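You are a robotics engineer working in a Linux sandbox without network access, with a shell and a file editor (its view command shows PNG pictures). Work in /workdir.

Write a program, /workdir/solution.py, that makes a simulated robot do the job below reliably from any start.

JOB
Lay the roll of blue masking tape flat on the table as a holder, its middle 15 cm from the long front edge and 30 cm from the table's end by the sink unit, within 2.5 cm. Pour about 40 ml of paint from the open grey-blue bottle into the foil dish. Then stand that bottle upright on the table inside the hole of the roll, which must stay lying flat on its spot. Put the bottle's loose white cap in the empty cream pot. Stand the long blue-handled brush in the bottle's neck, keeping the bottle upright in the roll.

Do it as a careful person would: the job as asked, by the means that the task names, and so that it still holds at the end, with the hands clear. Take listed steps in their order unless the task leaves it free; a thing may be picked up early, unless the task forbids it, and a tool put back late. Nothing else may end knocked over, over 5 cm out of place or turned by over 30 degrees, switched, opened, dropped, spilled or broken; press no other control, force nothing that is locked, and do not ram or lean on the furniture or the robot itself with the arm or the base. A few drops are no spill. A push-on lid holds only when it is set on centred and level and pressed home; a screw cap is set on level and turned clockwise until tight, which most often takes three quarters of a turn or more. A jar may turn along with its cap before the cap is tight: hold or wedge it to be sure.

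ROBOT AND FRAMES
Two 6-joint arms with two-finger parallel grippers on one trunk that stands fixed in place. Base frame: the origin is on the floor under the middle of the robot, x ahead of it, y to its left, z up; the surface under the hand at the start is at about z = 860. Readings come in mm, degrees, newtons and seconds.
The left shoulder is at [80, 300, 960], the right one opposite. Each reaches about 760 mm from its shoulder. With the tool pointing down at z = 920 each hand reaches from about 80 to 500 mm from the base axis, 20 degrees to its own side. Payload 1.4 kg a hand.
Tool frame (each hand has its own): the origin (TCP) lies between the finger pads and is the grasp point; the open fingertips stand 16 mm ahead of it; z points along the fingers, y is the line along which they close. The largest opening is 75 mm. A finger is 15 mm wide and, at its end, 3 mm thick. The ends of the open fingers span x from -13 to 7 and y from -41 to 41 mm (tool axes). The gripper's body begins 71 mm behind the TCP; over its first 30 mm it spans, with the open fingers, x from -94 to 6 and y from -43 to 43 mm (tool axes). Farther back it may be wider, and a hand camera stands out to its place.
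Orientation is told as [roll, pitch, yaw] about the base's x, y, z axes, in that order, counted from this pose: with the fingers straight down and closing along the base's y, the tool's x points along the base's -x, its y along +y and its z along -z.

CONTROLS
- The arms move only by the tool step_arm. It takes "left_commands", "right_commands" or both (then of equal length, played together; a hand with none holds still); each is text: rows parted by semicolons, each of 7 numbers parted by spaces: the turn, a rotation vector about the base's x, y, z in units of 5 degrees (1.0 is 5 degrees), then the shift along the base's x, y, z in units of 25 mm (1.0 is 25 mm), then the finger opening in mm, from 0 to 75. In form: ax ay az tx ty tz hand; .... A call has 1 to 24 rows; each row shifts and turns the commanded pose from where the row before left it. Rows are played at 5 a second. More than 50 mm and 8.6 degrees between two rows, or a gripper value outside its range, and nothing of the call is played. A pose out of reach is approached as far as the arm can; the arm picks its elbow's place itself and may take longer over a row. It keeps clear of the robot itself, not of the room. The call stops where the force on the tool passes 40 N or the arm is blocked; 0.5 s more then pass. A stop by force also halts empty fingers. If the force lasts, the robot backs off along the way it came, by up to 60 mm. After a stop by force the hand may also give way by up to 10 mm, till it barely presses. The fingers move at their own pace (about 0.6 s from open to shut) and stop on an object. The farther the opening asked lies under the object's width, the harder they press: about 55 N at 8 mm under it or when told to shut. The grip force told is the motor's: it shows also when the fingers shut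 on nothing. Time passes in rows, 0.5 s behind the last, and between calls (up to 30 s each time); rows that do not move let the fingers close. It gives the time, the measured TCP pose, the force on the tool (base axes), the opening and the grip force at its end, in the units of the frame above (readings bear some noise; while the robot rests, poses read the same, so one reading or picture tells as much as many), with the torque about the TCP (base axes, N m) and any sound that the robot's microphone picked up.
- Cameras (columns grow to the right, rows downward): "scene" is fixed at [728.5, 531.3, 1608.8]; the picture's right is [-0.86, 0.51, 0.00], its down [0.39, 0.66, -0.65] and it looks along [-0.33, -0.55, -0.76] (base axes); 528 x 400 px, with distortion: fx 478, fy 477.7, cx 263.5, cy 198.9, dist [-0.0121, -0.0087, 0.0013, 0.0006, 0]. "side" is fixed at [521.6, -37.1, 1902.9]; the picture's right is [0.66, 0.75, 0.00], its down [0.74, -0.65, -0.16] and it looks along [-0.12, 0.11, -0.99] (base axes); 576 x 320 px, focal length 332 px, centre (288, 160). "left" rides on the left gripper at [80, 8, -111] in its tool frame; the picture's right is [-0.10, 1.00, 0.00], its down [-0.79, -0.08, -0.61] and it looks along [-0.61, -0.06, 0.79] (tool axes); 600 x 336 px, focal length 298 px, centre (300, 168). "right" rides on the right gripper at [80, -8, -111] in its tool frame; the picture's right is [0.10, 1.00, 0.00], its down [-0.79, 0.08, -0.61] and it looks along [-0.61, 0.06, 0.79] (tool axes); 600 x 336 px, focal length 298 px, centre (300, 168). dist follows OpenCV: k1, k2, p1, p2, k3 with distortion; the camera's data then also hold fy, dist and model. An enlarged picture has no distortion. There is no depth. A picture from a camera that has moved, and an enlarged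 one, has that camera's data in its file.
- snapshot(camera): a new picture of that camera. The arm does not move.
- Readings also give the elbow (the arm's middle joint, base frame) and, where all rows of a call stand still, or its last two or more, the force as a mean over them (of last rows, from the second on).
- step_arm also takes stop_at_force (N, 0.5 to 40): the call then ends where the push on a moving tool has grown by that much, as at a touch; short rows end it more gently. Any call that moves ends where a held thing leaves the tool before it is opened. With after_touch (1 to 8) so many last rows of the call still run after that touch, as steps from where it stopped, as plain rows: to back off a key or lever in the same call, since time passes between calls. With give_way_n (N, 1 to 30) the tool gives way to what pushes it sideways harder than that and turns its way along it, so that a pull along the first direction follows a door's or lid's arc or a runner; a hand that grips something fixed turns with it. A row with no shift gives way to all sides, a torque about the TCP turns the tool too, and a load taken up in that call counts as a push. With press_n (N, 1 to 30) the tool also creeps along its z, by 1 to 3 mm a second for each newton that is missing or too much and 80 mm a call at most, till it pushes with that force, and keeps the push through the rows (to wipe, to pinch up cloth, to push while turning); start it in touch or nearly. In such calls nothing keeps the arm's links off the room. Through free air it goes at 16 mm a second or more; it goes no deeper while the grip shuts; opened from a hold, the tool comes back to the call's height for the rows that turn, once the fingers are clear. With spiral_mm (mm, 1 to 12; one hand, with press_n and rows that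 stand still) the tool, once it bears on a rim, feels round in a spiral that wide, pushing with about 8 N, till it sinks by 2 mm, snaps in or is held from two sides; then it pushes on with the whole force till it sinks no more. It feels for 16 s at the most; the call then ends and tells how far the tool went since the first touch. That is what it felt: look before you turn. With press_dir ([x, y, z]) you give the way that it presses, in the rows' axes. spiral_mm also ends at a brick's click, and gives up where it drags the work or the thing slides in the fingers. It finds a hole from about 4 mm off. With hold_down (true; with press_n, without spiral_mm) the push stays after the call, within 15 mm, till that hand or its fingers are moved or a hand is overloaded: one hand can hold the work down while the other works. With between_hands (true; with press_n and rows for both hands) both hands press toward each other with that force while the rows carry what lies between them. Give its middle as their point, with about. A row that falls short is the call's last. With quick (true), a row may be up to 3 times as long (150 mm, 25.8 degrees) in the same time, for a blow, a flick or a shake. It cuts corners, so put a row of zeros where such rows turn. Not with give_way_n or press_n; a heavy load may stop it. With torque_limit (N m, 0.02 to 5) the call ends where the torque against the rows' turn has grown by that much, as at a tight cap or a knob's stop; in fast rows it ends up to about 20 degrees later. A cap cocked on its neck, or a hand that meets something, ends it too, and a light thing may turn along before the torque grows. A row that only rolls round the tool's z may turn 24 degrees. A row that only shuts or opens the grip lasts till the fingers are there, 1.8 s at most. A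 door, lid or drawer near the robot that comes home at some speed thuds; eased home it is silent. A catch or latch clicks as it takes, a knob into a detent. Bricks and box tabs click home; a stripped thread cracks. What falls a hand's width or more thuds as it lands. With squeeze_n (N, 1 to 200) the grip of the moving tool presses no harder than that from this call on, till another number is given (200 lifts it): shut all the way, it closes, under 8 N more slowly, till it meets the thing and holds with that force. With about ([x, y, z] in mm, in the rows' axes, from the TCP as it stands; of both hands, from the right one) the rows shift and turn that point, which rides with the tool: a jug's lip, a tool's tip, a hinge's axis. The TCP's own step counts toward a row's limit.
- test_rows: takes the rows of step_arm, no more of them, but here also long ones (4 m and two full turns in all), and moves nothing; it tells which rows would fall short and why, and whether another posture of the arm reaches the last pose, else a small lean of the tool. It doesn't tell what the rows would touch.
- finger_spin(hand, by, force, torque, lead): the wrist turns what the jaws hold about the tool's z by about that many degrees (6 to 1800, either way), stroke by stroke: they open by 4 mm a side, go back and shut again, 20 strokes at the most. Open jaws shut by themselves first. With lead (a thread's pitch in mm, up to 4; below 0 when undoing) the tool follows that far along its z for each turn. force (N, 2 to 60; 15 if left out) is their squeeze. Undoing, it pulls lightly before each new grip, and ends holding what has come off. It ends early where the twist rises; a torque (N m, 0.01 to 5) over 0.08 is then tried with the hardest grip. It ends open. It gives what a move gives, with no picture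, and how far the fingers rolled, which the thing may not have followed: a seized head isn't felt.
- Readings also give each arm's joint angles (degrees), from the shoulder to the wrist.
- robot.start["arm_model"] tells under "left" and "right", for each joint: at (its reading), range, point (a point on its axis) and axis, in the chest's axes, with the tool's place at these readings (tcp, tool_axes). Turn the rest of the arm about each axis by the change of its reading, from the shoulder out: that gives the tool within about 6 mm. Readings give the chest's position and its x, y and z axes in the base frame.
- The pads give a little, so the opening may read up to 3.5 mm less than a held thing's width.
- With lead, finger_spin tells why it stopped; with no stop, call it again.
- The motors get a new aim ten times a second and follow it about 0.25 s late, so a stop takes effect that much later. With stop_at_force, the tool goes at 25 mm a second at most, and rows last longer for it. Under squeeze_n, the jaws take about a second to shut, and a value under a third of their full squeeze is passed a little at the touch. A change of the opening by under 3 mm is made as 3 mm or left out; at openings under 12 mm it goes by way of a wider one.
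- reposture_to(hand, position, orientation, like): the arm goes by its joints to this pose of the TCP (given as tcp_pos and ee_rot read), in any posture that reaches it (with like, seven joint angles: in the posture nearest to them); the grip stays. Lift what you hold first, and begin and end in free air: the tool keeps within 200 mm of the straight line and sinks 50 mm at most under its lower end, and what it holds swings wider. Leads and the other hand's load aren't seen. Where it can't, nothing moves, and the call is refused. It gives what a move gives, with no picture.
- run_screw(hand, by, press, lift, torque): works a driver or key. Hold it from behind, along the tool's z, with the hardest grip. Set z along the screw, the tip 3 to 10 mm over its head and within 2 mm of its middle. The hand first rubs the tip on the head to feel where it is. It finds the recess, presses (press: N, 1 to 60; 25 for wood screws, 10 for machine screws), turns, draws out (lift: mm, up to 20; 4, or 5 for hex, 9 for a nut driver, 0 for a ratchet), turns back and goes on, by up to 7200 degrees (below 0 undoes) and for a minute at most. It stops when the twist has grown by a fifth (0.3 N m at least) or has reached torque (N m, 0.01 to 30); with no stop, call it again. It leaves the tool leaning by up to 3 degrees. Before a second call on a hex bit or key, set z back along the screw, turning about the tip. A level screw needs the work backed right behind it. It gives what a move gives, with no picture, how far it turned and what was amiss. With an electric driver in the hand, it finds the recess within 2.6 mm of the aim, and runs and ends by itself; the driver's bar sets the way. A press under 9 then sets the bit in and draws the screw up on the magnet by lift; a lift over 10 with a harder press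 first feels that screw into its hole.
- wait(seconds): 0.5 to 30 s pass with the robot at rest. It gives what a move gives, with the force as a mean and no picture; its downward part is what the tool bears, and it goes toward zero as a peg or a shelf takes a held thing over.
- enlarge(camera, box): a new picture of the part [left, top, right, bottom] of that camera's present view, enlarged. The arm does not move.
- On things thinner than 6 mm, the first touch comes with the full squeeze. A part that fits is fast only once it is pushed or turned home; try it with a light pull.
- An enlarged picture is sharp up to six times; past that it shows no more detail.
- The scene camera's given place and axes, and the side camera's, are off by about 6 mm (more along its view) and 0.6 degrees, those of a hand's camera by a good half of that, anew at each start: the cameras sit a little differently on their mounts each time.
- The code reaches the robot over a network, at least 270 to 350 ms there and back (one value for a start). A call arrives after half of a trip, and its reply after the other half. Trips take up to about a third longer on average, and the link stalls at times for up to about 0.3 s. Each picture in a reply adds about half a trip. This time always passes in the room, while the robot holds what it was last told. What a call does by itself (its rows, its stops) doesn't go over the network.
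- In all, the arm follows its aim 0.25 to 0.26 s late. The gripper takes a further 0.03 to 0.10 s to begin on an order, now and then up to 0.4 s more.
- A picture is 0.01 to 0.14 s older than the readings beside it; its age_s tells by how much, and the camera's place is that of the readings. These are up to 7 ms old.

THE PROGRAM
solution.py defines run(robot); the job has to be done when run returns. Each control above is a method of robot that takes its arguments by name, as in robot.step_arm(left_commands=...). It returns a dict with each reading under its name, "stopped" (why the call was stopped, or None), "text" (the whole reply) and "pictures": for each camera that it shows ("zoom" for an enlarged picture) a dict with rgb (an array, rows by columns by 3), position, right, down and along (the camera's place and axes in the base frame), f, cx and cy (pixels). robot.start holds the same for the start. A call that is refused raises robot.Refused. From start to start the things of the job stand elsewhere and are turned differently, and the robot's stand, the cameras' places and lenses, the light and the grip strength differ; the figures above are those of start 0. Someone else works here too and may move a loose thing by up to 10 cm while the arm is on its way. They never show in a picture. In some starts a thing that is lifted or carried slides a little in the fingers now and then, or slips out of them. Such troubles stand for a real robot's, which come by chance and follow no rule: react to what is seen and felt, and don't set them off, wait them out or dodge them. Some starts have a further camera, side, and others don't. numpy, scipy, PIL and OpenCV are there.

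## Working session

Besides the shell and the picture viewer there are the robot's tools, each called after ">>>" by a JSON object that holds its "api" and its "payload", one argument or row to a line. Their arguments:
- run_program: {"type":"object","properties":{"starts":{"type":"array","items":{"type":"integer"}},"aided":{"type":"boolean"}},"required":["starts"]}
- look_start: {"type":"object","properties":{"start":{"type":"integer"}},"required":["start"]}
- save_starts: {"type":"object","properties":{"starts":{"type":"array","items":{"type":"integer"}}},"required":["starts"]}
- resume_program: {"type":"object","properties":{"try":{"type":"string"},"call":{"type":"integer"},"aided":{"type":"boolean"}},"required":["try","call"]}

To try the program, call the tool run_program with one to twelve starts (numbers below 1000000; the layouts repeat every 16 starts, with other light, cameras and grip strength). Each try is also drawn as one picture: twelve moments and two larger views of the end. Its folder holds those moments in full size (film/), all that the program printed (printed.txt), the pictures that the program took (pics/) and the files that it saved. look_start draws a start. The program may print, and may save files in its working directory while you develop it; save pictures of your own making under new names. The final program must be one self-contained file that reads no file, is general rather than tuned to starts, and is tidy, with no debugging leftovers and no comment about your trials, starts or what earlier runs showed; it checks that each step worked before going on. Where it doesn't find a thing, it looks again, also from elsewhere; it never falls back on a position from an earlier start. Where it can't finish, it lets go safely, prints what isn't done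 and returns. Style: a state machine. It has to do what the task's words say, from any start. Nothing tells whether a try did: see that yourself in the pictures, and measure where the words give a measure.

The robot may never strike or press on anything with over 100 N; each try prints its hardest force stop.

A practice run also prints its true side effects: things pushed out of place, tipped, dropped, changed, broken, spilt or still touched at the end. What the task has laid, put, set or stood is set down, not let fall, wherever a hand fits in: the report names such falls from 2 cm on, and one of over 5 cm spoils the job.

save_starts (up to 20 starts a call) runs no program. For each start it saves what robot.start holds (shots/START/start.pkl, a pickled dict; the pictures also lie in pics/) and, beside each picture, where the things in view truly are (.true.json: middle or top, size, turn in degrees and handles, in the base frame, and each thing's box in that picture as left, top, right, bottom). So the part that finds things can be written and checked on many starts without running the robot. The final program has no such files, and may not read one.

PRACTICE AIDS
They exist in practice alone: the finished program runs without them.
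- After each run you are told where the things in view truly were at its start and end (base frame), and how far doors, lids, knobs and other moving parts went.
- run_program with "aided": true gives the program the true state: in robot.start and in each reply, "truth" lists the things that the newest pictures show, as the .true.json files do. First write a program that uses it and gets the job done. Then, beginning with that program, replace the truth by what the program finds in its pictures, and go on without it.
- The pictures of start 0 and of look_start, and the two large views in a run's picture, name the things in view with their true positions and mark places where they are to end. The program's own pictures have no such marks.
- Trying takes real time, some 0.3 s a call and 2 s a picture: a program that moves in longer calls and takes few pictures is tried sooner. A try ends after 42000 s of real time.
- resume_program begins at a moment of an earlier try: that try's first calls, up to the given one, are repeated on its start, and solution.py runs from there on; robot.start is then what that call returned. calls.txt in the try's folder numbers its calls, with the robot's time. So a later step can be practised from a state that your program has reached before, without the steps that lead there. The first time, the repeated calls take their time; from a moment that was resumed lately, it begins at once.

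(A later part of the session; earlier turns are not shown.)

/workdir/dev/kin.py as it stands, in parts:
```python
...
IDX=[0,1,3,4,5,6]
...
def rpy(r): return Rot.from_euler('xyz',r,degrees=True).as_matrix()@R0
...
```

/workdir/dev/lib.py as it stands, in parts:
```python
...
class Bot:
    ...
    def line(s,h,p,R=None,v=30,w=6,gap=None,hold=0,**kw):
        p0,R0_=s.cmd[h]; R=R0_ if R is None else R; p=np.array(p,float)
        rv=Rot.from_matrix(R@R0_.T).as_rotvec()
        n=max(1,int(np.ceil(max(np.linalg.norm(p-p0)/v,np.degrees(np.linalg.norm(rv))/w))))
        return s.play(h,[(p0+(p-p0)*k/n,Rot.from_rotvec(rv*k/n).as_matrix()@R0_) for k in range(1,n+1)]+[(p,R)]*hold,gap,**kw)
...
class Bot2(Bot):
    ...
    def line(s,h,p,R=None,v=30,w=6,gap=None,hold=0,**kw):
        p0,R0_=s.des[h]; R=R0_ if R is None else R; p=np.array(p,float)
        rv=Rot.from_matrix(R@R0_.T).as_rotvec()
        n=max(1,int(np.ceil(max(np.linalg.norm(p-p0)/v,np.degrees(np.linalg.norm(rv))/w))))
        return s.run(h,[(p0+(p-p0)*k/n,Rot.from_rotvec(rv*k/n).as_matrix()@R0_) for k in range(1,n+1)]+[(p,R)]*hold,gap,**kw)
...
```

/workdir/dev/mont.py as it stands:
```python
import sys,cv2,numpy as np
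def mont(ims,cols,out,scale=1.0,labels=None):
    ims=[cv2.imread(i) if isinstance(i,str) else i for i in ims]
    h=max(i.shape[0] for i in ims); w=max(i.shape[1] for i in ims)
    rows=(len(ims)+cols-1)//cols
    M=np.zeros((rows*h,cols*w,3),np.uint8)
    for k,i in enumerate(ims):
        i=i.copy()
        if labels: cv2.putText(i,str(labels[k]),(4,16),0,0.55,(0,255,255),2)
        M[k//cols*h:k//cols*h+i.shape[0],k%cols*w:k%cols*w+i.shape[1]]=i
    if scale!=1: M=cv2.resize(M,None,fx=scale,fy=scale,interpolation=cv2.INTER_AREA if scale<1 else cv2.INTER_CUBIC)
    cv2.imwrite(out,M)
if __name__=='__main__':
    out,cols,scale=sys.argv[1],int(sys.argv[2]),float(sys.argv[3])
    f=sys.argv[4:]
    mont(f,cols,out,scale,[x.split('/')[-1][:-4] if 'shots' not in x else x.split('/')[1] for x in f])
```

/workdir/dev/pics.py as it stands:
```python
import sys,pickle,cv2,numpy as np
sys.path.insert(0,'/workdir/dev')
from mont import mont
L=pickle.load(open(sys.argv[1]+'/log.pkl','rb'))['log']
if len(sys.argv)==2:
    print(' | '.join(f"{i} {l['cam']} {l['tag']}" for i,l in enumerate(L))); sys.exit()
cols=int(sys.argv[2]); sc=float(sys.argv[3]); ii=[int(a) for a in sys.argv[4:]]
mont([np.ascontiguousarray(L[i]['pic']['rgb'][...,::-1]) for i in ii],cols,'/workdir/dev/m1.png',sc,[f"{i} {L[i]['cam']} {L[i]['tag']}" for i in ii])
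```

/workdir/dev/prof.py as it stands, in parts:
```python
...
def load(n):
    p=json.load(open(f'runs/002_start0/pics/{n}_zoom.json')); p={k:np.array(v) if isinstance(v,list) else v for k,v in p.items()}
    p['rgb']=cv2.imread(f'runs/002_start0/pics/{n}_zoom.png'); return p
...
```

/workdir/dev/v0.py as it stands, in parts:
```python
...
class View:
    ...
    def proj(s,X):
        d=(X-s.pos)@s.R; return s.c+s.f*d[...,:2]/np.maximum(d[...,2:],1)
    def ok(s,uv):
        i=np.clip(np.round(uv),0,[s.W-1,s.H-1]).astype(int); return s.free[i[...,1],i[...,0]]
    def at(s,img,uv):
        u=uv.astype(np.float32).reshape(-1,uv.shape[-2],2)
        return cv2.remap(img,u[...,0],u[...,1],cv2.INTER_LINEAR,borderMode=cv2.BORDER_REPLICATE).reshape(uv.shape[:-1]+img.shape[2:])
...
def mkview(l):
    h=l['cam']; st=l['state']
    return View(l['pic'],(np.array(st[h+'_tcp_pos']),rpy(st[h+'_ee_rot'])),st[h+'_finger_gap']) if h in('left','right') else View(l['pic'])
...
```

View /workdir/start0/pics/000_scene.png

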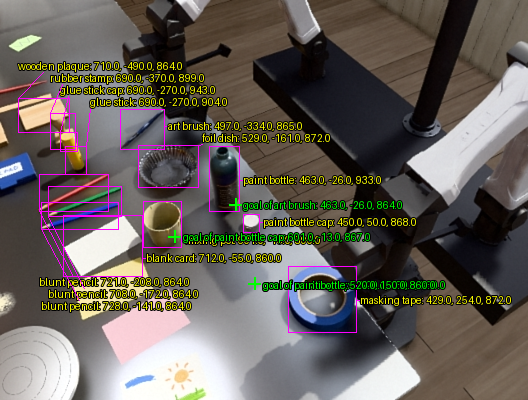

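```bash
cd /workdir; python dev/pics.py runs/007_start96 3 1 4 7 10 13 16 19 22 25 18 23 26 11
```

```text
(no output)
```

View /workdir/dev/m1.png

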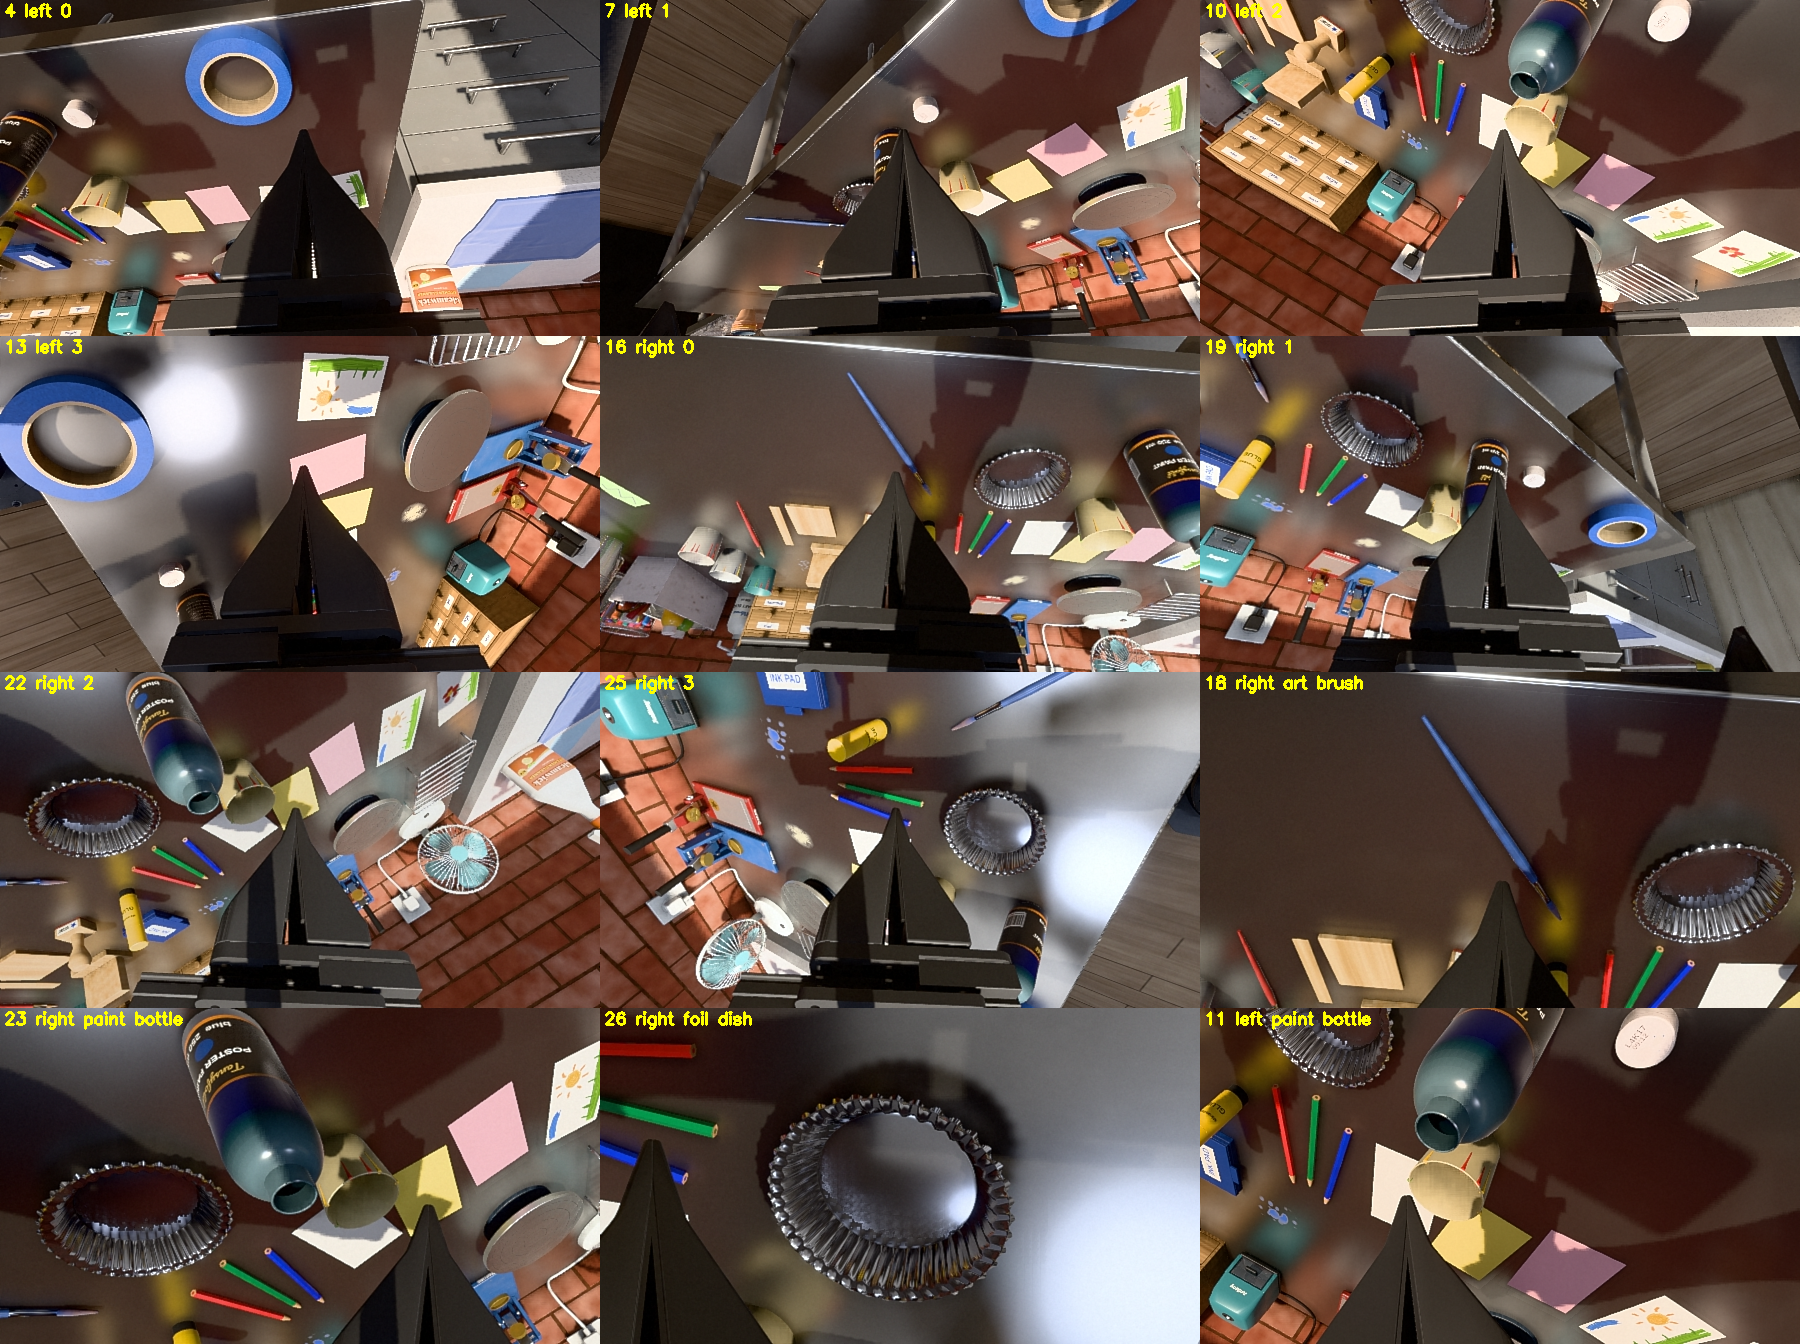

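```bash
cd /workdir; cat > dev/prof2.py <<'E'
import sys,glob; sys.path.insert(0,'/workdir/dev')
from v0 import *
from mont import mont
ims=[]
for d in sorted(glob.glob('runs/007_*')):
    L=pickle.load(open(d+'/log.pkl','rb'))['log']; T=L[-1]['truth']
    for l in L:
        if l['tag']=='art brush' and l['cam']=='right':
            v=mkview(l); t=T['art brush']; e=np.array([np.cos(np.radians(t['yaw'])),np.sin(np.radians(t['yaw'])),0]); c=np.array(t['centre'],float)
            if np.linalg.norm(c-v.pos)>400: continue
            n=np.cross(e,c-v.pos); n/=np.linalg.norm(n)
            s,w=np.meshgrid(np.arange(-135,135,1/6),np.arange(-22,22,1/6))
            im=v.at(v.rgb,v.proj(c+s[...,None]*e+w[...,None]*n))[...,::-1].copy()
            for k in range(-130,131,10): cv2.line(im,((k+135)*6,0),((k+135)*6,12 if k%50 else 25),(0,255,0))
            ims.append(im)
print(len(ims)); mont(ims[:6],1,'dev/m1.png',1)
ims=[]
for d in sorted(glob.glob('runs/007_*')):
    L=pickle.load(open(d+'/log.pkl','rb'))['log']; T=L[-1]['truth']
    for l in L:
        if l['tag']=='paint bottle':
            v=mkview(l); c=np.array([*T['paint bottle']['centre'][:2],860.]); dd=v.pos-c-[0,0,100]
            el=np.degrees(np.arcsin(dd[2]/np.linalg.norm(dd)))
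            n=np.cross([0,0,1],dd); n/=np.linalg.norm(n)
            w,s=np.meshgrid(np.arange(-45,45,1/3),np.arange(175,-30,-1/3))
            uv=v.proj(c+s[...,None]*[0,0,1]+w[...,None]*n)
            im=v.at(v.rgb,uv)[...,::-1].copy()
            for k in range(-20,171,10): cv2.line(im,(0,(175-k)*3),(12 if k%50 else 25,(175-k)*3),(0,255,0))
            if v.ok(uv).mean()>.85: ims.append((el,im))
ims.sort(key=lambda a:a[0]); print([round(a[0]) for a in ims]); mont([a[1] for a in ims[:6]],6,'dev/m2.png',1)
E
python dev/prof2.py
```

```text
1
[26, 27, 27, 28, 30, 30, 31, 33, 38, 39, 42, 43, 44, 44, 49, 53]
```

View /workdir/dev/m1.png

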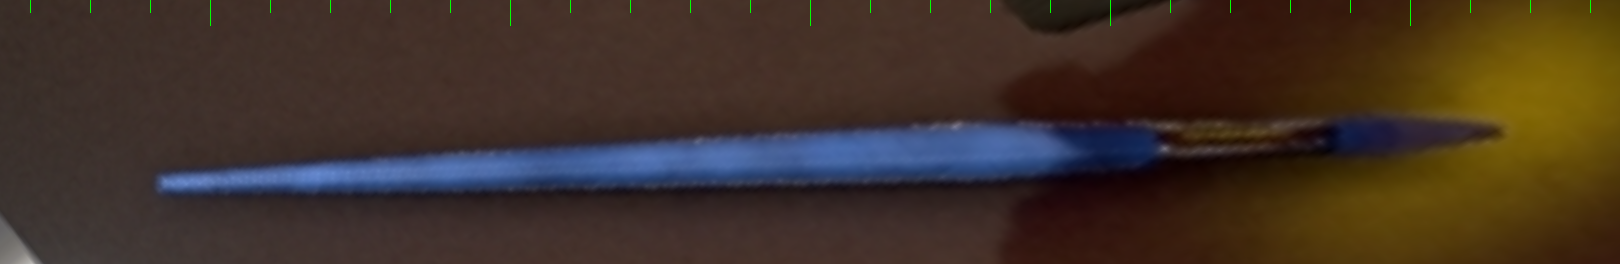

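View /workdir/dev/m2.png

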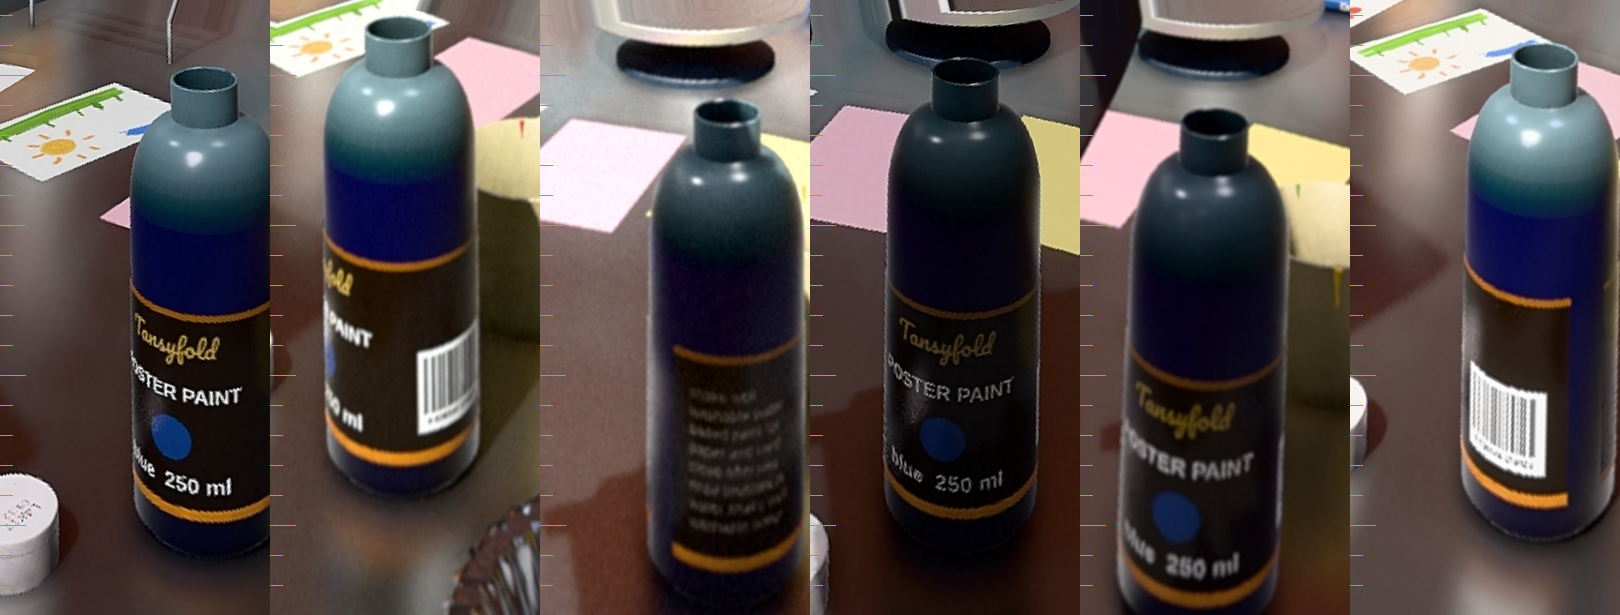

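```bash
cd /workdir; python dev/pics.py runs/006_start3; python dev/pics.py runs/005_start3; ls runs/006_start3 runs/006_start3/film
```

```text
0 right ('gap', 0) | 1 right ('gap', 31) | 2 right ('gap', 75) | 3 left obs | 4 left (60, 35.4) | 5 left (70, 39.9) | 6 left (74, 43.8) | 7 left (76, 47.9) | 8 left (76, 50.8) | 9 left (76, 53.7) | 10 left (78, 58.0) | 11 left (78, 60.9) | 12 left (78, 63.9) | 13 left (80, 67.9) | 14 left (80, 70.9) | 15 left (80, 73.9) | 16 left (82, 77.8) | 17 left (82, 80.8) | 18 left (82, 83.8) | 19 left (84, 87.8) | 20 left (84, 90.7) | 21 left (84, 93.6) | 22 right 84 | 23 scene 84 | 24 side 84 | 25 left (86, 99.3) | 26 left (86, 102.3) | 27 left (86, 105.2) | 28 left (88, 109.2) | 29 left (88, 112.1) | 30 left (88, 115.0) | 31 left (90, 119.1) | 32 left (90, 122.0) | 33 left (90, 125.0) | 34 right 90 | 35 scene 90 | 36 side 90 | 37 left (60, 131.9)
0 right pre | 1 right at | 2 right lifted | 3 scene lifted | 4 left obs | 5 left (40, 24.8) | 6 left (50, 29.3) | 7 left (55, 33.5) | 8 left (60, 37.8) | 9 left (60, 37.8) | 10 left (63, 44.9) | 11 left (63, 44.9) | 12 left (66, 51.9) | 13 left (66, 51.9) | 14 left (69, 59.0) | 15 left (69, 59.0) | 16 left (72, 66.1) | 17 left (72, 66.1) | 18 right 72 | 19 scene 72 | 20 side 72 | 21 left (74, 74.9) | 22 left (74, 74.9) | 23 left (76, 81.9) | 24 left (76, 81.9) | 25 left (78, 88.9) | 26 left (78, 88.9) | 27 left (80, 96.1) | 28 left (80, 96.1) | 29 left (82, 103.0) | 30 left (82, 103.0) | 31 left (84, 109.9) | 32 left (84, 109.9) | 33 right 84 | 34 scene 84 | 35 side 84 | 36 left (0, 122.6)
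runs/006_start3:
calls.txt
film
film.png
log.pkl
out.txt
pics
printed.txt
solution.py

runs/006_start3/film:
00_0s.png
01_12s.png
02_23s.png
03_38s.png
04_51s.png
05_64s.png
06_71s.png
07_84s.png
08_97s.png
09_108s.png
10_122s.png
11_135s.png
```

```bash
cd /workdir; python - <<'E'
import sys,pickle,numpy as np
sys.path.insert(0,'/workdir/dev')
from mont import mont
A=pickle.load(open('runs/005_start3/log.pkl','rb'))['log'];B=pickle.load(open('runs/006_start3/log.pkl','rb'))['log']
S=[A[0],A[2],A[4],A[36],B[3],B[5],B[21],B[25],B[26],B[28],B[33],B[37]]
mont([np.ascontiguousarray(l['pic']['rgb'][...,::-1]) for l in S],3,'dev/m1.png',1,[str(l['tag']) for l in S])
E
```

```text
(no output)
```

View /workdir/dev/m1.png

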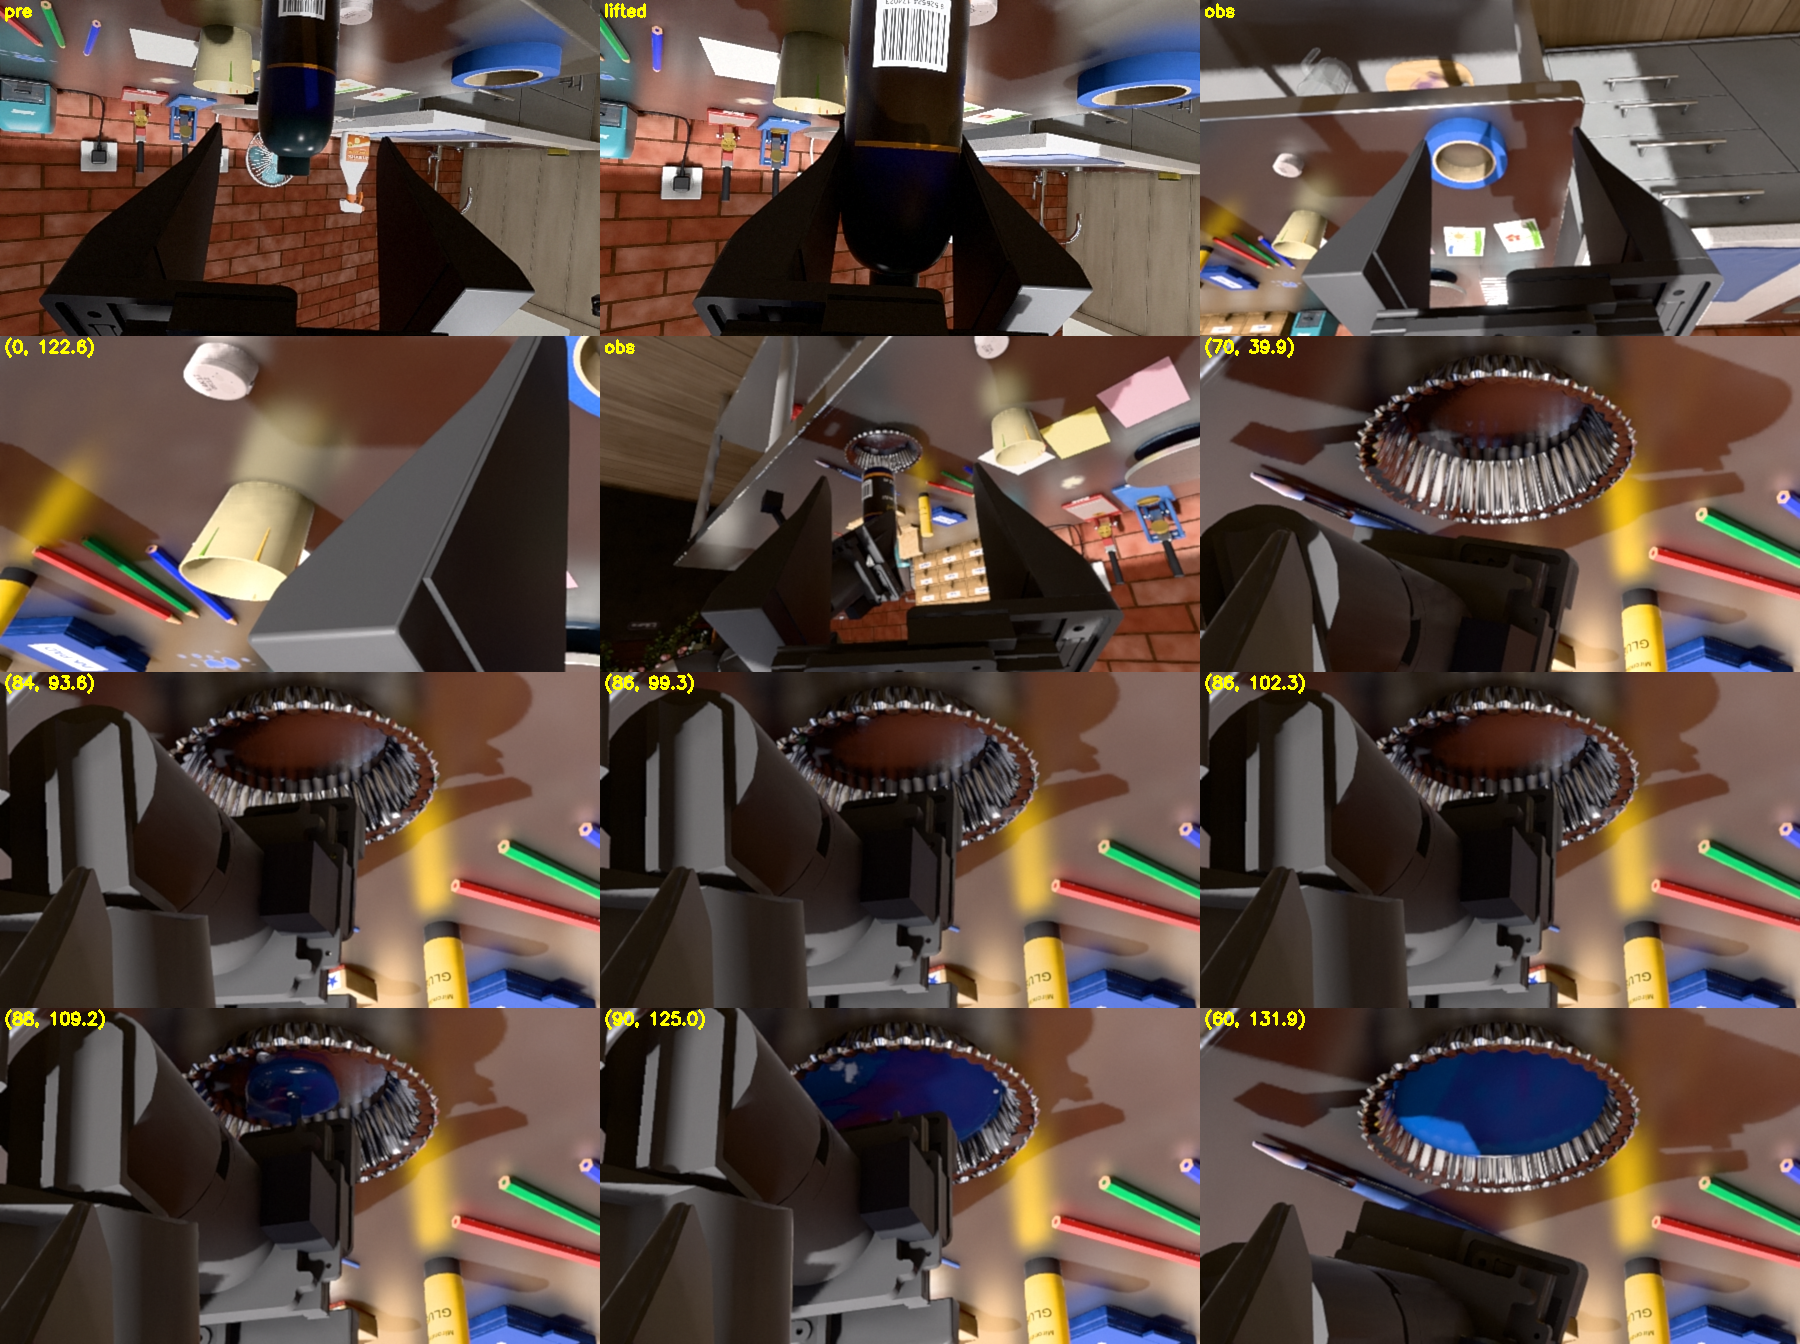

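```bash
mkdir -p /workdir/dev/parts; cd /workdir
cat > dev/parts/10_geometry.py <<'E'
"""Lay out a tape roll, pour paint, stand the bottle in the roll, put its cap away and stand a brush in it.

The hand cameras find each thing by fitting its outline.  Every fit also feeds one Kalman filter that
learns how far the arms and their cameras truly are from their readings, so that all moves are planned
in true places.  The job itself is the state machine `Job` at the end of this file.

Units: millimetres, degrees, seconds, millilitres.  Poses are 4 x 4 matrices, often stacked.
"""
import itertools
from dataclasses import dataclass, field
from functools import cached_property

import cv2
import numpy as np
from scipy.spatial.transform import Rotation

# ----------------------------------------------------------------------------------------------------
# Geometry
# ----------------------------------------------------------------------------------------------------

X, Y, Z = np.eye(3)


def length(v):
    return np.linalg.norm(v, axis=-1)


def unit(v):
    return v / (length(v)[..., None] + 1e-12)


def vector(x, y, z):
    return np.stack(np.broadcast_arrays(x, y, z), -1).astype(float)


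def heading(degrees):
    return vector(np.cos(np.radians(degrees)), np.sin(np.radians(degrees)), 0)


def bearing(v):
    return np.degrees(np.arctan2(v[..., 1], v[..., 0]))


def wrap(degrees):
    return (degrees + 180) % 360 - 180


def ramp(value, low, high):
    return np.clip((value - low) / (high - low), 0, 1)


def grid(*axes):
    """Every combination of the axes' values, as one flat array for each axis."""
    return [a.ravel().astype(float) for a in np.meshgrid(*axes, indexing="ij")]


def pose(rotation=np.eye(3), position=np.zeros(3)):
    stack = np.broadcast_shapes(np.shape(rotation)[:-2], np.shape(position)[:-1])
    result = np.zeros(stack + (4, 4))
    result[..., :3, :3], result[..., :3, 3], result[..., 3, 3] = rotation, position, 1
    return result


def shift(position):
    return pose(position=position)


def turn(axis, degrees):
    rotvec = axis * np.radians(degrees)[..., None]
    return pose(Rotation.from_rotvec(rotvec.reshape(-1, 3)).as_matrix().reshape(rotvec.shape + (3,)))


def origin(frame):
    return frame[..., :3, 3]


def axis_of(frame, index):
    return frame[..., :3, index]


def inverse(frame):
    back = np.swapaxes(frame[..., :3, :3], -1, -2)
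    return pose(back, -(back @ frame[..., :3, 3:])[..., 0])


def place(frame, points):
    """Points of a frame (or of each of a stack of frames) in the frame's parent."""
    return points @ np.swapaxes(frame[..., :3, :3], -1, -2) + frame[..., None, :3, 3]


def twist(xi):
    """The pose of a rotation vector (degrees) and a shift."""
    return shift(xi[..., 3:]) @ turn(xi[..., :3], 1.0)


def untwist(frame):
    return np.concatenate([Rotation.from_matrix(frame[..., :3, :3]).as_rotvec(degrees=True), origin(frame)], -1)


def twists_in(frame, axes, pivots):
    """Columns of what one degree about each axis through its pivot does to a frame, in that frame."""
    motion = np.radians(np.cross(axes, origin(frame) - pivots))
    return np.hstack([axes @ frame[:3, :3], motion @ frame[:3, :3]]).T


def adjoint(source, frame):
    """Turns a twist of the frame `source` into the twist that it gives `frame`."""
    axes = source[:3, :3].T
    return np.hstack([twists_in(frame, axes, origin(source)), np.vstack([np.zeros((3, 3)), (axes @ frame[:3, :3]).T])])


def blend(first, last, fractions):
    """Poses on the straight way between two poses."""
    return first @ twist(untwist(inverse(first) @ last) * np.asarray(fractions)[:, None])


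TOOL_DOWN = pose(np.diag([-1.0, 1.0, -1.0]))


def tool_pose(position, azimuth, tilt, roll=0.0):
    """A tool that leans by `tilt` from straight down toward `azimuth` and is rolled about its fingers."""
    return shift(position) @ turn(Z, azimuth) @ turn(-Y, tilt) @ TOOL_DOWN @ turn(Z, roll)


E
cat > dev/parts/20_belief.py <<'E'
# ----------------------------------------------------------------------------------------------------
# What is believed about the robot and the things
# ----------------------------------------------------------------------------------------------------

TABLE_HEIGHT = 860.0


class Belief:
    """A Kalman filter over named blocks of small errors."""

    def __init__(self):
        self.mean, self.covariance, self.slots = np.zeros(0), np.zeros((0, 0)), {}

    def __getitem__(self, name):
        return self.mean[self.slots[name]]

    def reset(self, name, sigma):
        if name not in self.slots:
            self.slots[name] = slice(len(self.mean), len(self.mean) + len(sigma))
            self.mean = np.pad(self.mean, (0, len(sigma)))
            self.covariance = np.pad(self.covariance, (0, len(sigma)))
        self.fade(name, sigma, 0.0)

    def fade(self, name, sigma, kept):
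        """Keeps only a share of what is known of a block."""
        slot = self.slots[name]
        self.mean[slot] *= kept
        self.covariance[slot] *= kept
        self.covariance[:, slot] *= kept
        self.loosen(name, np.sqrt(1 - kept ** 2) * np.asarray(sigma))

    def loosen(self, name, sigma):
        self.covariance[self.slots[name], self.slots[name]] += np.diag(np.square(sigma, dtype=float))

    def jacobian(self, blocks):
        result = np.zeros((6, len(self.mean)))
        for name, columns in blocks.items():
            result[:, self.slots[name]] = columns
        return result

    def update(self, jacobian, spread, found, information):
        """Takes in a twist `found` under the prior `spread` by a fit with that much information."""
        link = self.covariance @ jacobian.T
        self.mean += link @ np.linalg.solve(spread, found)
        self.covariance -= link @ information @ np.linalg.solve(np.eye(6) + spread @ information, link.T)
        self.covariance = (self.covariance + self.covariance.T) / 2


class TableTop:
    """The level plane that resting things stand on."""

    def __init__(self, belief):
        self.belief = belief
        belief.reset("height", [4.0])

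    @property
    def height(self):
        return TABLE_HEIGHT + self.belief["height"][0]

    def pose(self):
        return shift(self.height * Z)

    def errors(self, frame):
        return {"height": adjoint(np.eye(4), frame)[:, 5:]}


class Body:
    """A frame that rides on a carrier (the table top or a hand) and is known up to a twist."""

    def __init__(self, belief, name):
        self.belief, self.name, self.carrier, self.offset = belief, name, None, None

    def attach(self, carrier, offset, sigma):
        self.carrier, self.offset = carrier, offset
        self.belief.reset(self.name, sigma)

    def local(self):
        return self.offset @ twist(self.belief[self.name])

    def pose(self):
        return self.carrier.pose() @ self.local()

    def errors(self, frame):
        return {**self.carrier.errors(frame), self.name: adjoint(self.pose(), frame)}


E
cat > dev/parts/30_kinematics.py <<'E'
# ----------------------------------------------------------------------------------------------------
# The build of an arm
# ----------------------------------------------------------------------------------------------------

JOINT_LIMITS = np.array([[-148, 148], [-88, 118], [2, 175], [-88, 88], [2, 178], [-118, 118]], float)
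SHOULDER_OFFSET, UPPER_ARM, FOREARM, FOREARM_BEND, WRIST_LINK = 20.0, 264.0, 252.3, -13.75, 73.9
WRIST_TO_TCP = np.array([44.0, 0.0, 166.4])

# Cuts across a finger from its tip back: tool z, lowest and highest tool x, thickness.
FINGER_CUTS = np.array([[16, -4, 4, 3], [0, -10, 5, 4.5], [-11, -18, 5, 7], [-36, -38, 6, 15],
                        [-52, -58, 7, 21.5], [-71, -94, 7, 23]], float)
FINGERTIP = FINGER_CUTS[0, 0]


class Chain:
    """Closed-form kinematics: a turning base, three parallel joints and a two-joint wrist."""

    def __init__(self, root):
        self.root = np.array(root, float)

    def forward(self, q):
        """The tool's pose, and a point on each joint's axis with that axis, for stacks of joint angles."""
        out = heading(q[..., 0])
        side = np.cross(Z, out)

        def link(pitch):
            return np.sin(np.radians(pitch))[..., None] * out + np.cos(np.radians(pitch))[..., None] * Z

        pitch = q[..., 1] + q[..., 2] + q[..., 3]
        shoulder = self.root + SHOULDER_OFFSET * out
        elbow = shoulder + UPPER_ARM * link(q[..., 1])
        knuckle = elbow + FOREARM * link(q[..., 1] + q[..., 2] + FOREARM_BEND)
        wrist = knuckle + WRIST_LINK * link(pitch)
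        hinge = link(pitch + 90)
        straight = pose(np.stack([hinge, side, link(pitch)], -1), wrist)
        tool = straight @ turn(X, q[..., 4] - 90) @ turn(Z, q[..., 5]) @ shift(WRIST_TO_TCP)
        points = np.stack([self.root + 0 * out, shoulder, elbow, knuckle, wrist, wrist], -2)
        axes = np.stack([Z + 0 * out, side, side, side, hinge, axis_of(tool, 2)], -2)
        return tool, points, axes

    def tool(self, q):
        return self.forward(q)[0]

    def joints(self, tool):
        """Joint angles for stacks of tool poses; a pose out of reach gives an elbow past its limit."""
        wrist = origin(tool) - tool[..., :3, :3] @ WRIST_TO_TCP - self.root
        base = bearing(wrist)
        out, ahead = heading(base), axis_of(tool, 2)
        swing = np.degrees(np.arcsin(np.clip(-np.sum(ahead * np.cross(Z, out), -1), -1, 1)))
        pitch = (np.arctan2(np.sum(ahead * out, -1), ahead[..., 2]) + 1) % (2 * np.pi) - 1
        hinge = np.cos(pitch)[..., None] * out - np.sin(pitch)[..., None] * Z
        roll = np.degrees(np.arctan2(-np.sum(hinge * axis_of(tool, 1), -1), np.sum(hinge * axis_of(tool, 0), -1)))
        far = length(wrist[..., :2]) - SHOULDER_OFFSET - WRIST_LINK * np.sin(pitch)
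        high = wrist[..., 2] - WRIST_LINK * np.cos(pitch)
        cosine = (far ** 2 + high ** 2 - UPPER_ARM ** 2 - FOREARM ** 2) / (2 * UPPER_ARM * FOREARM)
        bend = np.arccos(np.clip(cosine, -1, 1))
        upper = np.degrees(np.arctan2(far, high) - np.arctan2(FOREARM * np.sin(bend), UPPER_ARM + FOREARM * np.cos(bend)))
        elbow = np.degrees(bend) - FOREARM_BEND
        knuckle = np.degrees(pitch) - upper - elbow
        return np.stack([base, upper, np.where(cosine < 1, elbow, 0.0), knuckle, swing + 90, roll], -1)

    @staticmethod
    def margin(q):
        """Degrees that are left to the nearest joint limit or to a stretched elbow."""
        to_limit = np.minimum(q - JOINT_LIMITS[:, 0], JOINT_LIMITS[:, 1] - q).min(-1)
        return np.minimum(to_limit, (q[..., 2] + FOREARM_BEND - 8) / 3)


def finger_corners(gap, cuts=FINGER_CUTS):
    """Corners of both fingers in the tool frame, by finger, cut and corner."""
    return np.array([[[(x, side * (gap / 2 + y), z) for x in (low, high) for y in (0, thick)]
                      for z, low, high, thick in cuts] for side in (-1, 1)])


def hand_balls(gap, camera):
    """Balls (x, y, z, radius) in the tool frame that outline the fingers, the palm and the camera."""
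    heights = np.r_[16:-40:-8, -48:-72:-11]
    cuts = np.stack([np.interp(-heights, -FINGER_CUTS[:, 0], column) for column in FINGER_CUTS.T], -1)
    corners = finger_corners(gap, cuts)
    fingers = np.concatenate([corners, (corners[:, :, :2] + corners[:, :, 2:]) / 2], 2).reshape(-1, 3)
    half = max(gap / 2 + 10, 32)
    palm = vector(*grid(np.linspace(-80, -7, 4), np.linspace(-half, half, 5), [-86]))
    stalk = np.linspace([10, 0, -125], camera, 4)[:-1]
    parts = [(fingers, 0.5), (palm, 16), (stalk, 10), (camera[None], 22),
             (vector(-WRIST_TO_TCP[0], 0, [-125, -145]), 42)]
    return np.vstack([np.c_[points, np.full(len(points), radius)] for points, radius in parts])


E
cat > dev/t_kin.py <<'E'
import glob,pickle,sys
exec(''.join(open(f).read() for f in sorted(glob.glob('/workdir/dev/parts/[123]0_*.py'))))
from kin import rpy,IDX
np.set_printoptions(precision=2,suppress=True,linewidth=200)
L=pickle.load(open('/workdir/runs/004_start3/log.pkl','rb'))['log']
E=[]
for l in L:
    s=l['state']
    for h,y in(('left',300),('right',-300)):
        c=Chain([60,y,960]); q=np.array(s[h+'_joint angles'])[IDX]; T=pose(rpy(s[h+'_ee_rot']),s[h+'_tcp_pos'])
        E.append(np.r_[c.joints(T)-q,np.abs(c.tool(c.joints(T))-T).max()])
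E=np.array(E); print(E.mean(0),E.std(0),np.abs(E).max(0))
q=np.array([10,20,80,30,70,40.]); T,P,A=c.forward(q); J=twists_in(T,A,P)
for i in range(6): print(J[:,i], untwist(inverse(T)@c.tool(q+0.01*np.eye(6)[i]))*100)
F=twist(np.array([10,20,30,40,50,60.])); d=np.array([1,2,3,4,5,6.])*1e-3
print(adjoint(T,T@F)@d*1000, untwist(inverse(F)@twist(d)@F)*1000, hand_balls(75,np.array([80,8,-111.])).shape)
E
cd dev; python t_kin.py
```

```text
[-10.17  -0.02   0.01   0.    -0.26   2.27   0.  ] [21.73  0.05  0.07  0.05  2.37 35.06  0.  ] [ 76.98   0.12   0.14   0.16  12.18 191.5    0.  ]
[-0.45  0.66 -0.6   6.33  6.09  1.99] [-0.45  0.66 -0.6   6.33  6.09  1.99]
[ 0.6   0.72  0.34  2.69 -5.28  6.38] [ 0.6   0.72  0.34  2.69 -5.28  6.38]
[ 0.6   0.72  0.34  4.85 -5.16  2.31] [ 0.6   0.72  0.34  4.85 -5.16  2.31]
[ 0.6   0.72  0.34  3.08 -2.32 -0.55] [ 0.6   0.72  0.34  3.08 -2.32 -0.55]
[ 0.77 -0.64  0.   -1.87 -2.22  0.49] [ 0.77 -0.64  0.   -1.87 -2.22  0.49]
[ 0.   -0.    1.   -0.    0.77  0.  ] [ 0.   -0.    1.   -0.    0.77  0.  ]
[1.   2.   3.   4.4  4.94 5.91] [1.   2.   3.   4.4  4.94 5.91] (146, 4)
```

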